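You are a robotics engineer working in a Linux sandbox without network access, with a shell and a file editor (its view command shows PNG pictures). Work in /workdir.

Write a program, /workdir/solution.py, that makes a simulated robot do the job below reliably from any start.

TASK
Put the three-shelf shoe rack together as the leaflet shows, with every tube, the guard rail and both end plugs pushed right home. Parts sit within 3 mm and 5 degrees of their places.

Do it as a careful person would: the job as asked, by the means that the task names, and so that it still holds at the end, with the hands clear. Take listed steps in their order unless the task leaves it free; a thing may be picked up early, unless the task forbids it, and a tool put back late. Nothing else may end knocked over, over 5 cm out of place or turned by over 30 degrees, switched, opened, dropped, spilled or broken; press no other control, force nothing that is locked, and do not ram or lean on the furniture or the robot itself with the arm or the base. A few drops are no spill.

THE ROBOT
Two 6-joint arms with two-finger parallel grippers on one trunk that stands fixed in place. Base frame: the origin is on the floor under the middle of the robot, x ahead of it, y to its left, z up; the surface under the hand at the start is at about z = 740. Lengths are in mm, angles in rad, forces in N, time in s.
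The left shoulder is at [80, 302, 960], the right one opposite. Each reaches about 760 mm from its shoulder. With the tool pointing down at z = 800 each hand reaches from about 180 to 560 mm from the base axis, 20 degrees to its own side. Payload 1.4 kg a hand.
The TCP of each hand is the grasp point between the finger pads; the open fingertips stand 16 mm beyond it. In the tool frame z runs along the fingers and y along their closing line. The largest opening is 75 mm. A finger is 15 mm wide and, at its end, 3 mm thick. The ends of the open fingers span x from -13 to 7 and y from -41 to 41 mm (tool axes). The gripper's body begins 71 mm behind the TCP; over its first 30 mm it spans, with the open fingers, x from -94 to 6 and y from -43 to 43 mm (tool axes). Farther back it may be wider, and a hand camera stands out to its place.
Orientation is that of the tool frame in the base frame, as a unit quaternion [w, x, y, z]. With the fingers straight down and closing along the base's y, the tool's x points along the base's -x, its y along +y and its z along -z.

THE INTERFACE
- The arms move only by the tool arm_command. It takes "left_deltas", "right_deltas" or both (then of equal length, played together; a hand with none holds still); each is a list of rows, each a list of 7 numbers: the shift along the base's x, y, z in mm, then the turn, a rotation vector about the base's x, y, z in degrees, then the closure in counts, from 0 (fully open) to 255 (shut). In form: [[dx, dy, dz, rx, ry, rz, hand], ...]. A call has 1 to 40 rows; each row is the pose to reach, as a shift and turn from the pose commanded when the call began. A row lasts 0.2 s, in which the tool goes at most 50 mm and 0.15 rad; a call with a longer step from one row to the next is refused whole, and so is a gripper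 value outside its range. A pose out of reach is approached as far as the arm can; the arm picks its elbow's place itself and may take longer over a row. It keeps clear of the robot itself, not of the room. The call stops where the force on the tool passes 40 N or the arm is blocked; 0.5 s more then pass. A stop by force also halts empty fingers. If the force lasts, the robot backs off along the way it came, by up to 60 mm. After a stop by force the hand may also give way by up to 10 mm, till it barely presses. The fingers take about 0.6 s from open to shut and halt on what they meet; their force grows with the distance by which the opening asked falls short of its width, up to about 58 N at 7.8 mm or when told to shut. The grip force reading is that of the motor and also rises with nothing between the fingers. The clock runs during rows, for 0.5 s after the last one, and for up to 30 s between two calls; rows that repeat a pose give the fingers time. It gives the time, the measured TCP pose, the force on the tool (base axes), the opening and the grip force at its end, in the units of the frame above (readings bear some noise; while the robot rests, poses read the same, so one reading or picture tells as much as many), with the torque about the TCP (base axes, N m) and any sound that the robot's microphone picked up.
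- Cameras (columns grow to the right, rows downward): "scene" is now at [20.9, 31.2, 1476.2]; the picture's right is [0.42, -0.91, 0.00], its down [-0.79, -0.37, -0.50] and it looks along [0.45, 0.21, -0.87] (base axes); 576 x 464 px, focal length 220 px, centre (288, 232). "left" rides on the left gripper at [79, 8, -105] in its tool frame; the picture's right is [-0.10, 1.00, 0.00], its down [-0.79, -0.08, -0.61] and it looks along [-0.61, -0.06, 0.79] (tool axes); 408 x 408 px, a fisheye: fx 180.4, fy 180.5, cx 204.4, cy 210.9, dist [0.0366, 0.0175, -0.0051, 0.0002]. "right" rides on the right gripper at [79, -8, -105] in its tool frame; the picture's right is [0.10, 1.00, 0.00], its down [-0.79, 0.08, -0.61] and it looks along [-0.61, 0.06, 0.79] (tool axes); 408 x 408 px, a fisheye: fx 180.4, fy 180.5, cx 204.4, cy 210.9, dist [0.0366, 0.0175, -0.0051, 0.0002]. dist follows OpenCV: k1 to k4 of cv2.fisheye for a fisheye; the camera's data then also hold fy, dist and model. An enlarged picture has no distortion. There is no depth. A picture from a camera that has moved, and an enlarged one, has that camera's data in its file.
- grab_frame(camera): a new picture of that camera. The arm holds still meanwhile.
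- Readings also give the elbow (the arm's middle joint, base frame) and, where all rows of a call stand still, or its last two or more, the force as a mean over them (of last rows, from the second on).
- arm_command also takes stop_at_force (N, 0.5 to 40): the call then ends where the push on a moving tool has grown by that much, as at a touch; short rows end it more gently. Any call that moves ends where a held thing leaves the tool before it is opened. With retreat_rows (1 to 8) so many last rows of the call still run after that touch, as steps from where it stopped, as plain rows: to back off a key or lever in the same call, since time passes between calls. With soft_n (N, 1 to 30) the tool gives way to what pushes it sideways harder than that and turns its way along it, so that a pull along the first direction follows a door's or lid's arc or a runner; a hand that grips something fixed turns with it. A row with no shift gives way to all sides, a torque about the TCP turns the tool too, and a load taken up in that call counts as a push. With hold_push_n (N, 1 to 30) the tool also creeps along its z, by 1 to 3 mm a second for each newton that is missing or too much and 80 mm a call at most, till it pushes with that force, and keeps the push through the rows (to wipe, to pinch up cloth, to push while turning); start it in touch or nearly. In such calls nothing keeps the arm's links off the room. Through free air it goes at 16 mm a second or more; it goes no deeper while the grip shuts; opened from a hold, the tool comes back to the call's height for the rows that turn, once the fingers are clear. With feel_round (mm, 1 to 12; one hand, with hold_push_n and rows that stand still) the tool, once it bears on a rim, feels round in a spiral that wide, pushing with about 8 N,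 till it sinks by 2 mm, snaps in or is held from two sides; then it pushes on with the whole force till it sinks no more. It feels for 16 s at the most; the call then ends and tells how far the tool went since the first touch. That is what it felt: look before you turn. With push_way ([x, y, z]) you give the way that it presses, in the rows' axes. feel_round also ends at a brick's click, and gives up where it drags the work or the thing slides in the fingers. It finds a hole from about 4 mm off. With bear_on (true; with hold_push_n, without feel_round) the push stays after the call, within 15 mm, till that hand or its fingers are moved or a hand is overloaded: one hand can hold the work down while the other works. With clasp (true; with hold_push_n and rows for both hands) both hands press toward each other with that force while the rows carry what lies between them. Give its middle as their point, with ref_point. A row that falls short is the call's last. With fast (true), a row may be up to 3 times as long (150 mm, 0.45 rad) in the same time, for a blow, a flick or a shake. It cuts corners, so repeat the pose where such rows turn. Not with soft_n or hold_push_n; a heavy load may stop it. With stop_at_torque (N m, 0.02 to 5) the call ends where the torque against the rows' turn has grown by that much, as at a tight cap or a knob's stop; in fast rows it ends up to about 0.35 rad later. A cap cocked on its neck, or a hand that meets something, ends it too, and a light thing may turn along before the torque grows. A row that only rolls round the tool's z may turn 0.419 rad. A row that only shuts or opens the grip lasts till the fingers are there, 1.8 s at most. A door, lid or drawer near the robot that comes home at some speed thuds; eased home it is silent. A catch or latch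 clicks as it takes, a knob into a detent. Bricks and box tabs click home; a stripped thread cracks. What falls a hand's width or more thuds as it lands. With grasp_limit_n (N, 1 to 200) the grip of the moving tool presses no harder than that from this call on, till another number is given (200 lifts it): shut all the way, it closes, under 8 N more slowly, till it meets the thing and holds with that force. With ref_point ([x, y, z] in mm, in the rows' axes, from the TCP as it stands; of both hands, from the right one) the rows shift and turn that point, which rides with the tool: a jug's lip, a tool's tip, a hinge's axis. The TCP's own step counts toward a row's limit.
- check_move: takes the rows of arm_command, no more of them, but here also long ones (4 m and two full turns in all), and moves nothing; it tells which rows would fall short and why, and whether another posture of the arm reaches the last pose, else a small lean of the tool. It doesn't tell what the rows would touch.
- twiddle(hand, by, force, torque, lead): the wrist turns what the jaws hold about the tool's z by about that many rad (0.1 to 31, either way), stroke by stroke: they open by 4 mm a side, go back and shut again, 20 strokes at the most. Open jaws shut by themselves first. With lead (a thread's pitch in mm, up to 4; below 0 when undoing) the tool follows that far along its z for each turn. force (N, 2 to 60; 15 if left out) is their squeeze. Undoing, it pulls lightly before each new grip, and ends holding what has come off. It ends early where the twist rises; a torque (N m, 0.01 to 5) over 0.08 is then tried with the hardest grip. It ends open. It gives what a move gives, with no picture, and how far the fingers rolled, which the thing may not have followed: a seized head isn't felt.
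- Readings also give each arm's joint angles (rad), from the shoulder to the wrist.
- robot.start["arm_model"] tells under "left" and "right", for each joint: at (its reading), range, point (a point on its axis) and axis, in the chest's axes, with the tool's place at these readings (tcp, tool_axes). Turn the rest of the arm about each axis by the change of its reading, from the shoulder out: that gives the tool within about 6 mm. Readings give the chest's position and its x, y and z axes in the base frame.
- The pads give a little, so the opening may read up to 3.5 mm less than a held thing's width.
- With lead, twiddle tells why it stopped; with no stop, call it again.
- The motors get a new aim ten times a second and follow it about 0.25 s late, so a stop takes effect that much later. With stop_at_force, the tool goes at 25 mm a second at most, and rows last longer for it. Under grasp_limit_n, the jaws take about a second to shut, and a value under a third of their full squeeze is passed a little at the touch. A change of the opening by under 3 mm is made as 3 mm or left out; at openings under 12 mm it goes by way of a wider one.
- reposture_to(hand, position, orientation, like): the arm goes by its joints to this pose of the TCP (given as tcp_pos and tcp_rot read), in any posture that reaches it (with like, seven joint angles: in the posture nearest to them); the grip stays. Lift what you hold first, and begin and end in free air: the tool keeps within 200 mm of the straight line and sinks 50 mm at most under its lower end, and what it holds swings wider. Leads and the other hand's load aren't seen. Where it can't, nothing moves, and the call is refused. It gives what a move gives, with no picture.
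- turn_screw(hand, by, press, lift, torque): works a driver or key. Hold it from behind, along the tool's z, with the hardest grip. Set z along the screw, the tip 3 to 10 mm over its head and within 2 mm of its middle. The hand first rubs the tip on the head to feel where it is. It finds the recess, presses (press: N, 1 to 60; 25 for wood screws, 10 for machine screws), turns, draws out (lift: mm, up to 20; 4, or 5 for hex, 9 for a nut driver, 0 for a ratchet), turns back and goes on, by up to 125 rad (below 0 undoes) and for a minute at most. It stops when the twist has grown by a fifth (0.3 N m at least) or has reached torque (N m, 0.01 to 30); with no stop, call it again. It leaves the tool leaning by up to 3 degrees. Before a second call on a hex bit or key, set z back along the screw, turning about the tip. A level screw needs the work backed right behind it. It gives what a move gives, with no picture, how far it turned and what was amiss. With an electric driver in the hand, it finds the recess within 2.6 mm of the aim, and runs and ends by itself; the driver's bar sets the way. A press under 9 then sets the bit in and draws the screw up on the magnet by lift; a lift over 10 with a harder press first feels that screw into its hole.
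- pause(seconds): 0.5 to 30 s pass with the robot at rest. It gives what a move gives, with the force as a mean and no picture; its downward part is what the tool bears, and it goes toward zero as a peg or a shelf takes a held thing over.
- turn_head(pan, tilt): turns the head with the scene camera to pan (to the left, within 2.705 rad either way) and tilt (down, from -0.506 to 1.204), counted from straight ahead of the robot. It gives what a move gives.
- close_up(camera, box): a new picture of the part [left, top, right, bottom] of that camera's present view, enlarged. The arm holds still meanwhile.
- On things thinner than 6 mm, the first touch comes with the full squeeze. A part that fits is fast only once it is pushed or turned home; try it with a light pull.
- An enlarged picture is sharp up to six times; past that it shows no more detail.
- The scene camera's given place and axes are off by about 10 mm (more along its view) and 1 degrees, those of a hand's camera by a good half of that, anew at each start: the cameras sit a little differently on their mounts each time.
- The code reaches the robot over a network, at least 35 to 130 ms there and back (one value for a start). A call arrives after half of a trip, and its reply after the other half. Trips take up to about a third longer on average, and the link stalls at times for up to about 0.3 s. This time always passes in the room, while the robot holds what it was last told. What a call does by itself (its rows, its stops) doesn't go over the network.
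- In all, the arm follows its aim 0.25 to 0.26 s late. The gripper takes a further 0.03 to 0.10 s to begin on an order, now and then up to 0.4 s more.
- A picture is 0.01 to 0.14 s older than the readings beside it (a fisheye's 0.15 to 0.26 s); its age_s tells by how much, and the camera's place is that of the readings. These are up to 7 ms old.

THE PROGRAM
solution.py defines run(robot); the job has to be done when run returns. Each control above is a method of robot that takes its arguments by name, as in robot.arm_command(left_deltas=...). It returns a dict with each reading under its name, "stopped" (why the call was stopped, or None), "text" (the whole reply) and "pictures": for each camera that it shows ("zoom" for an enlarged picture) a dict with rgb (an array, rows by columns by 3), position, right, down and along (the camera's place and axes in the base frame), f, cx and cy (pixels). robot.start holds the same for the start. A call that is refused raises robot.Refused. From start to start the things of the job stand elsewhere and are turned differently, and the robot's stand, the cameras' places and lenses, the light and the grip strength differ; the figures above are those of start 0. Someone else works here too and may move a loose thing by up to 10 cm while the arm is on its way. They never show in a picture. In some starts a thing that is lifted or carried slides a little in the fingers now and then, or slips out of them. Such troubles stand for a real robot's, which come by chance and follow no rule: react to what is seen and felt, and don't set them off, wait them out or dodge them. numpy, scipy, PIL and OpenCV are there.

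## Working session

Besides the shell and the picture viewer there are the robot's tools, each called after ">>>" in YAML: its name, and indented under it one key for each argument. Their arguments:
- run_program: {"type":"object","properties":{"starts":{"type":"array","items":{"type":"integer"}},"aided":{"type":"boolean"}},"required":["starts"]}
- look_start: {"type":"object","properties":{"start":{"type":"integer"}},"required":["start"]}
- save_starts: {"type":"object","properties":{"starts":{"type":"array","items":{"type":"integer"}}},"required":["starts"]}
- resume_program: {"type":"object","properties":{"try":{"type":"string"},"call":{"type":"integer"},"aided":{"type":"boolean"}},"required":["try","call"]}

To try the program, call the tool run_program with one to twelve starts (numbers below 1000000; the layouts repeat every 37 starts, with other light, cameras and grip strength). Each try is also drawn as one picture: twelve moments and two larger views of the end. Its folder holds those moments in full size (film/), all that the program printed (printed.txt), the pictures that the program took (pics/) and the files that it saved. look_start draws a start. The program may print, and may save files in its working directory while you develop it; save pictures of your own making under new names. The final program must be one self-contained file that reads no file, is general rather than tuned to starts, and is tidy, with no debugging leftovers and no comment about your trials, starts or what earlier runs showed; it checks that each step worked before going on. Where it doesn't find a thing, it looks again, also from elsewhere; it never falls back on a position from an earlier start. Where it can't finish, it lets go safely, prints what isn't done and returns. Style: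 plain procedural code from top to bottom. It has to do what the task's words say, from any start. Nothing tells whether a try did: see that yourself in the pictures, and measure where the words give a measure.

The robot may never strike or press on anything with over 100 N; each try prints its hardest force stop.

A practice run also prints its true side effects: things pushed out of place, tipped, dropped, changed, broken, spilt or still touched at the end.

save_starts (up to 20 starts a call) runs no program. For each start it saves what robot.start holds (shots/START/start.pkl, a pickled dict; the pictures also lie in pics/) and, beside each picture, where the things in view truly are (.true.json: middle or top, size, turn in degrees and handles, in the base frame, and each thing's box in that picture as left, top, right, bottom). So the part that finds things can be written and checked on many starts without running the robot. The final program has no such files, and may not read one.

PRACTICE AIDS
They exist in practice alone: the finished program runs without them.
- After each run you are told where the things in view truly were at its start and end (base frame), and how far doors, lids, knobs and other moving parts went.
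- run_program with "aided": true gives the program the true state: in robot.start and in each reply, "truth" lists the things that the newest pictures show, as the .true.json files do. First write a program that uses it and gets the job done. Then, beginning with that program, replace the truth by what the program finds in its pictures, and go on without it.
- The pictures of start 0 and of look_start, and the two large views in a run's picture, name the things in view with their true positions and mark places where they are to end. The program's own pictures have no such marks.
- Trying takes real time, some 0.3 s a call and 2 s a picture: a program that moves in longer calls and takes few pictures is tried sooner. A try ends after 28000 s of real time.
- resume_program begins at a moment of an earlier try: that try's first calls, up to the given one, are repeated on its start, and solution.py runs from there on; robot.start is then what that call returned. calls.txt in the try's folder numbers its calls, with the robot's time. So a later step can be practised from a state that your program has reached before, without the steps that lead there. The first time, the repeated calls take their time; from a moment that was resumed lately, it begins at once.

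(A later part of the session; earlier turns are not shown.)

```bash
cd /workdir && sed -n 561,900p src/steps.py
```

```text
    rows = [T[0, 3] for T in S['panels']]
    wanted = (min if len(rows) == 3 else max)(rows, default=0)

    def rate(option, least):
        n, G = option
        T = S['panels'][n]
        placing = ease('left', [hover @ G, seat @ G, seat @ G @ shift(z=-45)], 26, skip=named('post'), least=least)
        return min(placing, ease('left', [T @ G, T @ G @ SLEEVE_APPROACH, shift(z=38) @ T @ G], 22, skip=named('panel'), least=least)) if placing > least else -9

    grips = [(abs(pitch - 45) / 300 + depth / 400 - yaw / 100, tool(NEAR_SLEEVE - depth * UP, yaw, pitch) @ shift(z=yaw / 4))
             for pitch in range(20, 70, 5) for depth in (13, 35, 50, 62) for yaw in (0, -6, -11, -15)]
    best, worth = easiest([(cost + abs(wanted - T[0, 3]) / 80, (n, G)) for n, T in enumerate(S['panels']) for cost, G in grips], rate, -0.5)
    if best is None:
        raise Failed('no panel is found that can be brought to the rack')
    note('plan panel', best[0], np.degrees(np.arcsin(-best[1][2, 2])), np.degrees(np.arctan2(best[1][1, 2], best[1][0, 2])), best[1][:3, 3], worth)  # DEV
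    return best


def far_sleeve_shows(T, q):
    """1 if, with the panel at T and the left arm in this posture, the arm hides nothing round the far sleeve from the scene camera."""
    centres, radii = balls('left', q, S['left']['gap'], None)
    sight = np.linspace(S['scene'][:3, 3], put(T, [FAR_SLEEVE - 8 * UP, FAR_SLEEVE + SLEEVE_DOWN]), 60).reshape(-1, 3)
    return min(1, (cdist(sight, centres) - radii).min() / 22)


def see_held_panel(mouth=None):
    """Measure how the panel lies in the fingers. With `mouth`, measure it against that top of a tube."""
    T, skip = held_at('left'), named('post')
    near_end = put(T, NEAR_SLEEVE + SLEEVE_DOWN)
    close = close_view('left', [near_end if mouth is None else mouth, near_end + 62 * UP], 14)
    whole = close_view('scene', put(T, [NEAR_SLEEVE - 30 * UP, FAR_SLEEVE, NEAR_SLEEVE + SLEEVE_DOWN, FAR_SLEEVE + SLEEVE_DOWN]), 36)
    if mouth is not None:
        sight_mouth('left', close, mouth, TUBE_MOUTH)
    belief = held_belief('left', [2.5, 2, 2.5], [1, 1.5, 1])
    belief['cov'] += carried(spread(0, [0, 0, 3]), shift(HALF_WIDTH))
    T = belief['T']  # DEV
    see_sides(belief, close, NEAR_SLEEVE - 115 * UP, NEAR_SLEEVE - 60 * UP, SLEEVE_RADIUS, skip, 0.5)
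    see_end(belief, close, NEAR_SLEEVE + SLEEVE_DOWN, -UP, SLEEVE_RADIUS, skip)
    add_arm_doubt(belief, 'left')
    see_sides(belief, whole, NEAR_SLEEVE - 115 * UP, NEAR_SLEEVE - 12 * UP, SLEEVE_RADIUS, skip, 0.5)
    see_end(belief, whole, NEAR_SLEEVE + SLEEVE_DOWN, -UP, SLEEVE_RADIUS, skip)
    if far_sleeve_shows(T, S['left']['q']) > 0.5:
        see_cloth_edge(belief, whole, FAR_SLEEVE - 115 * UP, FAR_SLEEVE - 8 * UP, SLEEVE_RADIUS)
    told('panel', belief, T, NEAR_SLEEVE + SLEEVE_DOWN, FAR_SLEEVE + SLEEVE_DOWN)  # DEV
    seen_held('left', belief['T'])
    held_truth('panel', [0, 0, -61])  # DEV


def bring_panel_to(hover):
    """Carry the held panel to `hover`. If the hand would hide its far sleeve there, it is shown to the scene camera on the way."""
    arm = S['left']

    def rate(T, least):
        G = tool_for('left', T)
        return min(ease('left', [G], arm['gap'], arm['held'], least=least), far_sleeve_shows(T, joints_for('left', G, 2)[0]))

    shown, worth = easiest([(abs(angle) / 300 + abs(y) / 1000 + x / 1000, shift(-x, y) @ about(put(hover, NEAR_SLEEVE), np.radians(angle) * UP) @ hover)
                            for angle in range(-45, 16, 15) for x in (0, 40) for y in range(0, 321, 80)], rate)
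    note('show panel', twist(inv(hover) @ shown), worth)  # DEV
    if far_sleeve_shows(hover, reach('left', tool_for('left', hover))) < 0.7 and worth > 0:
        travel('left', tool_for('left', shown))
        see_held_panel()
    travel('left', tool_for('left', hover))


def slide_panel_on(near, far):
    """Thread the held panel's sleeves over two tubes, the near one first."""
    level_pose = panel_between(near, far)
    tilted = about(near, level_pose[:3, 1] * -0.03) @ level_pose
    for _ in range(3):
        bring_panel_to(shift(z=PANEL_HOVER) @ level_pose)
        see_held_panel(near)
        tip = put(S['left']['held']['pose'], NEAR_SLEEVE + SLEEVE_DOWN)
        line('left', tool_for('left', shift(z=6) @ tilted), 8)
        e = settle('left', tool_for('left', shift(z=4) @ tilted), tip, within=(0.6, 2))
        note('panel above', e, put(held_at('left'), FAR_SLEEVE + SLEEVE_DOWN) - far)  # DEV
        for depth, pose in ((6, tilted), (25, level_pose)):
            line('left', tool_for('left', shift(z=-depth) @ pose), 3, touch=True)
            note('panel down', depth, put(held_at('left'), NEAR_SLEEVE + SLEEVE_DOWN) - near, put(held_at('left'), FAR_SLEEVE + SLEEVE_DOWN) - far)  # DEV
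        if put(held_at('left'), [NEAR_SLEEVE + SLEEVE_DOWN, FAR_SLEEVE + SLEEVE_DOWN])[:, 2].max() < near[2] - 15:
            return
        line('left', tool_for('left', shift(z=PANEL_HOVER) @ level_pose), 8)
    raise Failed('a panel does not go over its tubes')


def panel_seat(level, end):
    return panel_between(*[socket(level, k) for k in end_sockets(level, end)])


def see_wall(level, end):
    """Pose of the panel at one end of a shelf, and for each sleeve whether it is right down round its tube."""
    T, skip = panel_seat(level, end), list(S['boxes'])
    picture = close_view('scene', put(T, [NEAR_SLEEVE, FAR_SLEEVE, NEAR_SLEEVE + SLEEVE_DOWN]), 25)
    belief = dict(T=T, cov=carried(spread([0.7, 0.7, 3], [0.3, 0.3, 2.5]), shift(HALF_WIDTH)))
    see_end(belief, picture, NEAR_SLEEVE + SLEEVE_DOWN, -UP, SLEEVE_RADIUS, skip)
    down = belief['T'][2, 3] < T[2, 3] + 4.5
    see_sides(belief, picture, 0.8 * NEAR_SLEEVE, 0.88 * FAR_SLEEVE, 1.5, skip, 0.7)
    rims = []
    for top in put(T, [NEAR_SLEEVE, FAR_SLEEVE]):
        front = flat(*top, np.arctan2(*(S['scene'][:3, 3] - top)[1::-1]))
        rims.append(blueness(picture, put(front, grid(5.5, 7.5, -3.5, 3.5, 1, 0.5))))
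    note('  rims', np.array(rims))  # DEV
    told('wall', belief, T, NEAR_SLEEVE, FAR_SLEEVE)  # DEV
    return belief['T'], [down and rim > 0.25 for rim in rims]


def lift_panel(T, G, skip):
    """Take the panel at T by its near sleeve and lift it off what it stands on."""
    grip('left', T, T @ G, T @ G @ SLEEVE_APPROACH, 22, SLEEVE_WIDTH, lambda: rod_is_there(T @ shift(*NEAR_SLEEVE), SLEEVE_RADIUS, skip))
    take_up('left', T, PANEL_LOAD)
    line('left', shift(z=35) @ T @ G, 10)
    rise('left', TUBE_LENGTH - SOCKET_DEPTH + PANEL_HOVER - 35, 25)


def tube_tops(level, end):
    """The tops of the near and the far tube at one end of a shelf."""
    seen = [(see_post(level, k)[0], post_top(level, k)[:3, 3]) for k in end_sockets(level, end)]
    return [planned if top is None else top for top, planned in seen]


def place_panel(level, end):
    near, far = tube_tops(level, end)
    if not S['left']['held']:
        n, G = plan_panel(panel_seat(level, end))
        lift_panel(see_standing_panel(n), G, named('panel'))
        del S['panels'][n]
    for _ in range(3):
        map_things()
        G = inv(S['left']['held']['pose'])
        slide_panel_on(near, far)
        line('left', tool_for('left', shift(z=-3) @ panel_seat(level, end)), 15, touch=True)
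        note('panel seated', (put(held_at('left'), [NEAR_SLEEVE, FAR_SLEEVE]) - put(panel_seat(level, end), [NEAR_SLEEVE, FAR_SLEEVE])).ravel())  # DEV
        let_go('left', 26)
        S['walls'].append((level, end))
        map_things()
        back_off('left')
        park('left')
        see_rack()
        T, sleeves_down = see_wall(level, end)
        if all(sleeves_down):
            return
        note('MISHAP panel is not down', sleeves_down)  # DEV
        near, far = tube_tops(level, end)
        S['walls'].remove((level, end))
        lift_panel(T, G, named('wall') + named('post'))
    raise Failed('a panel does not go over both its tubes')


def place_panels(level):
    for end in ends_from_right(level):
        if (level, end) not in S['walls']:
            place_panel(level, end)


# ---------------------------------------------------------------- the upper shelves

def see_loose_shelf(n):
    """Bring a loose shelf's pose up to date. Says how far it has moved."""
    old = S['loose'][n]
    new = find_shelf_near(old)
    S['loose'][n] = new
    map_things()
    return np.linalg.norm(put(new, SOCKETS) - put(old, SOCKETS), axis=1).max()


def see_held_shelf(hand, rough=False):
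    T = see_shelf(held_at(hand), spread(12, 3), rough)
    if T is None and not rough:
        return see_held_shelf(hand, True)
    if T is not None:
        note('held shelf', twist(inv(held_at(hand)) @ T) * [1, 1, 1, 57.3, 57.3, 57.3])  # DEV
        seen_held(hand, T)
    return T is not None


def shelf_seat(level):
    return shift(z=PITCH) @ S['rack'][level - 1]


def corner_misses(T, target):
    return put(T, SOCKETS) - put(target, SOCKETS)


def lift_shelf(hand, G):
    """Take the next loose shelf by an end bar and lift it off the table."""
    T = S['loose'][0]
    grip(hand, T, T @ G, shift(z=40) @ T @ G, 28, BAR_WIDTH, lambda: see_loose_shelf(0) < 3)
    del S['loose'][0]
    take_up(hand, T, SHELF_LOAD)
    line(hand, tool_for(hand, shift(z=3) @ T), 2)
    line(hand, tool_for(hand, shift(z=60) @ T), 12)
    see_held_shelf(hand, True)


def fetch_shelf(grips, rate_placing):
    """Lift the next loose shelf with the right hand and pass it to the left one, on the same end bar."""
    T, side = S['loose'][0], np.sign(S['rack'][0][0, 1])
    end = min((-1, 1), key=lambda end: np.linalg.norm(put(T, [end * HALF_LENGTH, 0, 0]) - S['right']['point'][0]))
    givings = [G for G in (bar_grip(end, side, 72, 70), bar_grip(end, side, 70, 76))
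               if ease('right', [T @ G, shift(z=120) @ T @ G], 28, skip=[('loose', 0)]) > -0.1]
    if not givings:
        raise Failed('neither hand can take the shelf')
    takings = [easiest([(cost, G) for cost, G in grips if G[0, 3] * end > 0 and side * G[1, 3] == along], rate_placing, 0)[0] for along in (-70, -60)]
    giving, plan = plan_hand_over(givings, [(G, shift(y=-10 * side, z=35) @ G) for G in takings if G is not None], SHELF_LOAD, 28)
    lift_shelf('right', giving)
    hand_over(*plan, 28, BAR_WIDTH, see_held_shelf, shift(z=RIM_Z - TABLE_Z))


def lower_shelf(level):
    """Set the held shelf on the four tubes below it, so that every corner goes down."""
    seat = shelf_seat(level)
    above = shift(z=SOCKET_DEPTH + 6) @ seat
    for _ in range(3):
        for _ in range(5):
            see_held_shelf('left')
            misses = corner_misses(held_at('left'), above)
            note('shelf misses', misses.T.ravel())  # DEV
            if np.abs(misses[:, :2]).max() < 1.5 and np.abs(misses[:, 2]).max() < 3:
                break
            line('left', tool_for('left', above), min(8, 0.5 + np.abs(misses).max() / 3))
        line('left', tool_for('left', shift(z=8) @ seat), 2.5, touch=True)
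        S['left']['held']['weight'] = 0
        line('left', tool_for('left', shift(z=-6) @ seat), 2.5, touch=True)
        see_held_shelf('left')
        misses = corner_misses(held_at('left'), seat)
        note('shelf down', misses.T.ravel())  # DEV
        if misses[:, 2].max() < 10:
            return
        line('left', tool_for('left', shift(z=15) @ above), 4)
    raise Failed('a shelf does not go onto its tubes')


def take_shelf(hover, seat):
    if not S['loose']:
        raise Failed('a shelf is not to be found')
    see_loose_shelf(0)
    T = S['loose'][0]
    grips = [(abs(along + 30) / 400 + abs(pitch - 40) / 300, bar_grip(end, np.sign(seat[0, 1]), along, pitch)) for end in (-1, 1)
             for along in range(-70, 40, 10) for pitch in range(15, 66, 3) if (along + 106) * np.tan(np.radians(pitch)) > 17]

    def rate_placing(G, least):
        return ease('left', [hover @ G, seat @ G], 28, least=least)

    def rate_direct(G, least):
        return min(rate_placing(G, least), ease('left', [T @ G, shift(z=60) @ T @ G], 28, skip=[('loose', 0), 'table'], least=least))

    G, worth = easiest(grips, rate_direct, -0.3)
    if G is not None: note('shelf grip', twist(G), np.degrees(np.arcsin(-G[2, 2])), worth)  # DEV
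    if G is None:
        fetch_shelf(grips, rate_placing)
    else:
        lift_shelf('left', G)


def seat_shelf(level):
    """Check that every corner of a shelf is right down on its tube, and press on one that is not."""
    for _ in range(4):
        park('left')
        T = see_shelf(S['rack'][level], spread(10, 2))
        if T is None:
            raise Failed('a shelf is not where it was put')
        heights = corner_misses(T, S['rack'][level])[:, 2]
        note('shelf sits', corner_misses(T, S['rack'][level]).T.ravel())  # DEV
        if heights.max() < 2.5:
            return
        press_on(put(T, SOCKETS[heights.argmax()]), 15)
    raise Failed('a shelf does not go right down')


def place_shelf(level):
    if len(S['rack']) == level:
        seat = shelf_seat(level)
        hover = shift(z=SOCKET_DEPTH + 30) @ seat
        if not S['left']['held']:
            take_shelf(hover, seat)
        travel('left', tool_for('left', hover), 22)
        lower_shelf(level)
        let_go('left', 28)
        S['rack'].append(seat)
        map_things()
        draw_away('left', 35 * UP - 20 * where('left')[:3, 2], 12)
    seat_shelf(level)


# ---------------------------------------------------------------- the guard rail

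RAIL_LOAD = 0.6, np.array([0, 0, -10.0]), np.array([[x, 0, 0, 8.0] for x in range(-200, 201, 20)]
                                                   + [[end * HALF_LENGTH, 0, z, 8] for end in (-1, 1) for z in range(-70, 0, 15)])
RAIL_TIPS = np.array([[-HALF_LENGTH, 0, -RAIL_HEIGHT], [HALF_LENGTH, 0, -RAIL_HEIGHT]])


def see_rail(belief, lowest, skip):
    """Work the rail's bar, and its legs down to `lowest` under it, into a belief. Gives the picture of each leg that was seen."""
    pictures = [None, None]
    for n in (1, 0):
        tip, top = RAIL_TIPS[n], RAIL_TIPS[n] * [1, 1, 0]
        picture = close_view('scene', put(belief['T'], [top, tip - 15 * UP, 0.5 * top]), 25)
        see_sides(belief, picture, 0.45 * top, 0.85 * top, TUBE_RADIUS, skip)
        if see_sides(belief, picture, top - 30 * UP, top - (lowest - 2) * UP, TUBE_RADIUS, skip):
            pictures[n] = picture
            if lowest == RAIL_HEIGHT:
                see_end(belief, picture, tip, -UP, TUBE_RADIUS, skip, plain=True)
    return pictures


def see_held_rail(hand):
    belief = held_belief(hand, 2.5, 1.5)
    T = belief['T']  # DEV
    pictures = see_rail(belief, RAIL_HEIGHT, named('rack'))
    told('held rail', belief, T, *RAIL_TIPS)  # DEV
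    seen_held(hand, belief['T'])
    return pictures


def far_sockets():
    return np.array([socket(2, end_sockets(2, end)[1]) for end in ends_from_right(2)])


def rail_seat(mouths):
    return flat(*mouths.mean(0) + (RAIL_HEIGHT - SOCKET_DEPTH) * UP, np.arctan2(*(mouths[1] - mouths[0])[1::-1]))


def insert_rail():
    mouths, taken = far_sockets(), S['left']['held']
    for _ in range(4):
        for _ in range(5):
            S['left']['held'] = taken
            for mouth, picture in zip(mouths, see_held_rail('left')):
                seen, score = find_ring(picture, picture['from'], mouth, 5, *SOCKET_MOUTH[:3]) if picture else (mouth, 0)
                note('  mouth', seen - mouth, score)  # DEV
                mouth[:] = seen if score > SOCKET_MOUTH[3] else mouth
            seat = rail_seat(mouths)
            above = shift(z=SOCKET_DEPTH + 8) @ seat
            misses = put(held_at('left'), RAIL_TIPS) - put(above, RAIL_TIPS)
            note('rail misses', misses.ravel())  # DEV
            if np.abs(misses[:, :2]).max() < 1.5 and np.abs(misses[:, 2]).max() < 3.5:
                break
            line('left', tool_for('left', above), min(8, 0.5 + np.abs(misses).max() / 3))
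        line('left', tool_for('left', shift(z=4) @ seat), 2.5, touch=True)
        depths = (mouths - put(held_at('left'), RAIL_TIPS))[:, 2]
```

```bash
cd /workdir && sed -n 901,1200p src/steps.py
```

```text
        note('rail half', (put(held_at('left'), RAIL_TIPS) - mouths).ravel())  # DEV
        if depths.min() > 3:
            line('left', tool_for('left', shift(z=-8) @ seat), 4, touch=True)
            press('left', -5 * UP, hold=2)
            note('rail down', (put(held_at('left'), RAIL_TIPS) - mouths).ravel())  # DEV
            return
        line('left', tool_for('left', shift(z=6) @ above), 5)
    raise Failed('the rail does not go into its sockets')


def see_standing_rail():
    """Bring the pose of the rail on the board up to date. Says how far it has moved."""
    old = S['rail']
    belief = dict(T=old, cov=spread([12, 3, 1], [1.5, 0.1, 1]))
    seen = see_rail(belief, RAIL_HEIGHT - 20, ['rail'])
    told('rail stands', belief, old)  # DEV
    if not any(seen):
        raise Failed('the rail is not to be seen')
    S['rail'] = belief['T']
    map_things()
    return np.linalg.norm(S['rail'][:3, 3] - old[:3, 3])


def take_rail(hover, seat):
    """Lift the rail with the right hand and pass it to the left one, which takes the middle of its bar."""
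    if S['rail'] is None:
        raise Failed('the rail is not to be found')
    see_standing_rail()
    T = S['rail']
    grips = [(abs(pitch - 10) / 300 + beyond / 100, tool(np.zeros(3), -90, pitch, 90) @ shift(z=-beyond)) for pitch in (0, 5, 10, 15) for beyond in (0, 5)]
    taking, worth = easiest(grips, lambda G, least: ease('left', [hover @ G, seat @ G], 26, least=least))
    picks = [(along / 600 + abs(pitch - 60) / 300, tool([-along, 0, 0], 0, pitch)) for along in range(110, 171, 15) for pitch in range(40, 91, 10)]
    giving, w2 = easiest(picks, lambda G, least: ease('right', [T @ G, shift(z=100) @ T @ G], 26, skip=['rail'], least=least))
    note('rail grips', twist(taking), worth, giving[:3, 3], np.degrees(np.arcsin(-giving[2, 2])), w2)  # DEV
    giving, plan = plan_hand_over([giving], [(taking, taking @ shift(z=-45))], RAIL_LOAD, 26)
    grip('right', T, T @ giving, shift(z=40) @ T @ giving, 26, TUBE_WIDTH, lambda: see_standing_rail() < 5)
    S['rail'] = None
    take_up('right', T, RAIL_LOAD)
    line('right', tool_for('right', shift(z=35) @ T), 8)
    rise('right', 70, 20)
    hand_over(*plan, 26, TUBE_WIDTH, see_held_rail, rigid(turn([np.pi / 2, 0, 0]), 16 * UP))


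def guard_heights():
    """How far the bar of the rail on the rack is above its seat, at either end."""
    seat, heights = rail_seat(far_sockets()), []
    for top in RAIL_TIPS * [1, 1, 0]:
        belief = dict(T=seat, cov=spread([0.1, 0.5, 6], [1, 1, 0.1]))
        if not see_sides(belief, close_view('scene', put(seat, [top, 0.45 * top]), 30), 0.45 * top, 0.85 * top, TUBE_RADIUS, list(S['boxes']), 0.5):
            S['guard'] = None
            raise Failed('the rail does not stand on the rack')
        told('guard', belief, seat, 0.65 * top)  # DEV
        heights.append(put(belief['T'], 0.65 * top)[2] - seat[2, 3])
    return np.array(heights)


def place_rail():
    see_rack()
    if S['guard'] is None:
        seat = rail_seat(far_sockets())
        hover = shift(z=SOCKET_DEPTH + 16) @ seat
        if not S['left']['held']:
            take_rail(hover, seat)
        travel('left', tool_for('left', hover), 25)
        insert_rail()
        line('left', shift(z=0.5) @ where('left'), 5, touch=True)
        let_go('left', 26)
        S['guard'] = seat
        map_things()
        back_off('left')
    for _ in range(4):
        park('left')
        see_rack()
        heights = guard_heights()
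        if heights.max() < 2:
            return
        note('MISHAP rail is not down', heights)  # DEV
        press_on(put(S['guard'], [0.3 * RAIL_TIPS[heights.argmax(), 0], 0, heights.mean() + TUBE_RADIUS]), 8)
    raise Failed('the rail does not go right down')


# ---------------------------------------------------------------- the plugs

PLUG_LOAD = 0.05, np.zeros(3), np.array([[0, 0, -8, 8.0], [0, 0, -20, 5]])
PLUG_TIP = np.array([0, 0, -PLUG_LENGTH])
PLUG_STEM = PLUG_LENGTH - PLUG_HEAD
PLUG_WIDTH = (12.5, 15.6)


def plug_seating(mouth, pitch, least=-9.0):
    """Best tool pose that seats a plug, held at this pitch, in the socket at `mouth`, and its worth."""
    out, view = bearing('left', mouth), np.degrees(np.arctan2(*(mouth - S['scene'][:3, 3])[1::-1]))
    places = [(abs(yaw) / 300 + max(0, 30 - abs(out + yaw - view)) / 100, corner_at(mouth + 2 * UP, out + yaw, pitch)) for yaw in range(-48, 49, 12)]
    return easiest(places, lambda G, least: ease('left', [G, shift(z=PLUG_STEM + 14) @ G], 28, skip=named('rack'), least=least), least)


def plan_plug(T, mouth):
    """Tool pose that grips the plug at T by its head, so that it can be seated at `mouth`."""
    plans = {}

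    def rate(pitch, least):
        picks = [(abs(yaw) / 400, corner_at(T[:3, 3] - (PLUG_HEAD - 2) * UP, bearing('left', T[:3, 3]) + yaw, pitch)) for yaw in range(-75, 76, 15)]
        plans[pitch], picking = easiest(picks, lambda G, least: ease('left', [G, shift(z=30) @ G], 28, skip=['board'], least=least), least)
        place, placing = plug_seating(mouth, pitch, least)
        return -9 if plans[pitch] is None or place is None else min(picking, placing)

    pitch, worth = easiest([(abs(pitch - 48) / 300, pitch) for pitch in range(33, 76, 3)], rate, -0.3)
    if pitch is None:
        raise Failed('no plug can be brought to a socket')
    note('plan plug', pitch, worth)  # DEV
    return plans[pitch]


def see_standing_plug(T):
    belief = dict(T=T, cov=spread([2.5, 2.5, 0.01], 0.01))
    seen = see_plug(belief, close_view('scene', [T[:3, 3]], 25), list(S['boxes']))
    told('plug', belief, T)  # DEV
    return belief['T'] if seen else T


def plug_is_there(T):
    """Check a standing plug with the hand's camera, and let the arm learn from it."""
    picture = close_view('left', put(T, [[0, 0, 0], PLUG_TIP]), 16)
    belief = dict(T=T, cov=spread(2.7, 0.01))
    there = see_plug(belief, picture, ['board'])
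    if there:
        learn_point('left', picture, put(T, -PLUG_HEAD * UP), put(belief['T'], -PLUG_HEAD * UP))
    told('there', belief, T)  # DEV
    return there


def see_plug_over(mouth):
    """Measure the held plug against a socket, with the hand's camera and the scene camera."""
    top = held_at('left')[:3, 3]
    near, far = close_view('left', [mouth - 3 * UP, top], 14), close_view('scene', [mouth, top], 16)
    sight_mouth('left', near, mouth, SOCKET_MOUTH)
    belief = held_belief('left', [1.5, 1, 2], [0.5, 3, 0.5])
    T = belief['T']  # DEV
    see_plug_tip(belief, near)
    see_end(belief, near, -PLUG_HEAD * UP, -UP, PLUG_RADIUS, named('rack'))
    add_arm_doubt(belief, 'left')
    see_plug_tip(belief, far)
    told('held plug', belief, T, PLUG_TIP)  # DEV
    seen_held('left', belief['T'])
    held_truth('plug', [0, 0, -12.5])  # DEV


def insert_plug(mouth):
    for offset in ((0, 0), (0, 0), (2, 0), (-2, 0), (0, 2), (0, -2)):
        see_plug_over(mouth)
        tip = put(S['left']['held']['pose'], PLUG_TIP)
        at_mouth = shift(*mouth + [*offset, 0] - put(where('left'), tip)) @ where('left')
        line('left', shift(z=7) @ at_mouth, 5)
        e = settle('left', shift(z=5) @ at_mouth, tip)
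        line('left', shift(z=-PLUG_STEM - 4) @ at_mouth, 3, touch=True)
        way = put(where('left'), tip) - mouth
        note('insert', e, way)  # DEV
        if way[2] < -4 and np.hypot(*way[:2]) < 5.5:
            return
        line('left', shift(z=14 - way[2]) @ where('left'), 6)
        line('left', shift(z=14) @ at_mouth, 6)
    raise Failed('a plug does not go into its socket')


def take_plug(mouth):
    if not S['plugs']:
        raise Failed('a plug is not to be found')
    n = int(np.argmin([misses_at(T) for T in S['plugs']]))
    T = see_standing_plug(S['plugs'][n])
    G = plan_plug(T, mouth)
    grip('left', T, G, shift(z=30) @ G, 28, PLUG_WIDTH, lambda: plug_is_there(T))
    del S['plugs'][n]
    take_up('left', T, PLUG_LOAD)
    line('left', shift(z=30) @ where('left'), 8)


def plug_height(mouth):
    """How far the plug in a socket is above its seat, or None if none shows there."""
    T = shift(*mouth + PLUG_HEAD * UP)
    picture = close_view('scene', [mouth, T[:3, 3]], 22)
    belief = dict(T=T, cov=spread([0.7, 0.7, 4], 0.01))
    seen = see_plug(belief, picture, list(S['boxes']))
    head, sleeve = sample(picture, put(picture['from'], mouth + np.multiply.outer([[3, 5, 7, 9], [-14, -18, -22, -26]], UP)))[0].max(2)
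    note('  dark', head, sleeve)  # DEV
    told('cap', belief, T)  # DEV
    return belief['T'][2, 3] - T[2, 3] if seen and np.median(head) < 0.6 * np.median(sleeve) else None


def place_plug(end):
    k = end_sockets(2, end)[0]
    if not S['left']['held']:
        take_plug(socket(2, k))
    place, _ = plug_seating(socket(2, k), np.degrees(np.arcsin(-S['left']['held']['pose'][2, 2])))
    travel('left', shift(z=PLUG_STEM + 14) @ place)
    insert_plug(socket(2, k))
    line('left', shift(z=0.5) @ where('left'), 5, touch=True)
    let_go('left', 28)
    line('left', shift(z=25) @ place, 8)
    height = 0
    for force in (10, 15, 22):
        press_on(socket(2, k) + (PLUG_HEAD + height) * UP, force)
        park('left')
        see_rack()
        height = plug_height(socket(2, k))
        if height is None:
            break
        if height < 2:
            return S['caps'].append(end)
    raise Failed('a plug does not sit in its socket')


def place_plugs():
    S['plugs'] = find_plugs(board_pictures(), S['board'], 2 - len(S['caps']) - in_hand(PLUG_LOAD))
    for end in ends_from_right(2):
        if end not in S['caps']:
            place_plug(end)


# ---------------------------------------------------------------- the whole job

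def clear_hands():
    """Take both hands out of the way, opening an empty one that is close to something."""
    for hand in ('right', 'left'):
        arm = S[hand]
        if hand == 'right' and arm['held']:
            put_down(hand)
        if not arm['held'] and clearance(hand, arm['q'], arm['gap']) < 25 or not arm['held'] and arm['closure'] == 255:
            fingers(hand, 30)
            back_off(hand, 50)
        park(hand)


def find_loose_shelves():
    """Look for the shelves that are neither in the rack nor in a hand."""
    count = 3 - len(S['rack']) - in_hand(SHELF_LOAD)
    if count:
        guesses = [T for T in search_print(whole_view('scene'), RIM_Z) if off_rack(T[:3, 3])]
        found = [see_shelf_on(T, RIM_Z, rough=True) for T in guesses[:count]]
        S['loose'] = sorted((levelled(T) for T in found if T is not None), key=lambda T: -T[1, 3])


def take_stock():
    """After a mishap, look anew where everything is."""
    clear_hands()
    see_rack()
    level = len(S['rack']) - 1
    find_loose_shelves()
    if level < 2:
        count_posts(level)
        look_at_board()
    elif S['guard'] is None and not in_hand(RAIL_LOAD):
        S['rail'] = find_bar(board_pictures(), (S['board'][0] - 100, S['board'][1] + 10), np.mean(S['board'][2:]) - 13)
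    map_things()


def carry_out(step, *arguments):
    """Work at a step of the leaflet, taking stock after every mishap."""
    for attempt in range(6):
        try:
            if attempt:
                take_stock()
            return step(*arguments)
        except Failed as mishap:
            note('MISHAP', mishap)  # DEV
            last = mishap
    raise last


def run(robot):
    S.update(robot=robot, lenses=robot.start['pictures'], boxes={}, chance=np.random.default_rng(0))
    for hand in ('left', 'right'):
        start_arm(hand)
    steps = [('the base shelf', bring_base_near),
             ('the lower tubes', place_tubes, 0), ('the lower panels', place_panels, 0), ('the middle shelf', place_shelf, 1),
             ('the upper tubes', place_tubes, 1), ('the upper panels', place_panels, 1), ('the top shelf', place_shelf, 2),
             ('the guard rail', place_rail), ('the end plugs', place_plugs)]
    try:
        get_ready()
        check('ready')  # DEV
        while steps:
            carry_out(*steps[0][1:])
            check(steps[0][0].split(' ', 1)[1].replace(' ', '_'))  # DEV
            del steps[0]
        print('The rack is put together.')
    except Failed as mishap:
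        print(f"Stopped, as {mishap}. Not done: {', '.join(step[0] for step in steps)}.")
    for hand in ('left', 'right'):
        try:
            if S[hand]['held']:
                put_down(hand)
            park(hand)
        except Failed as mishap:
            print(f'The {hand} hand stays where it is, as {mishap}.')
```

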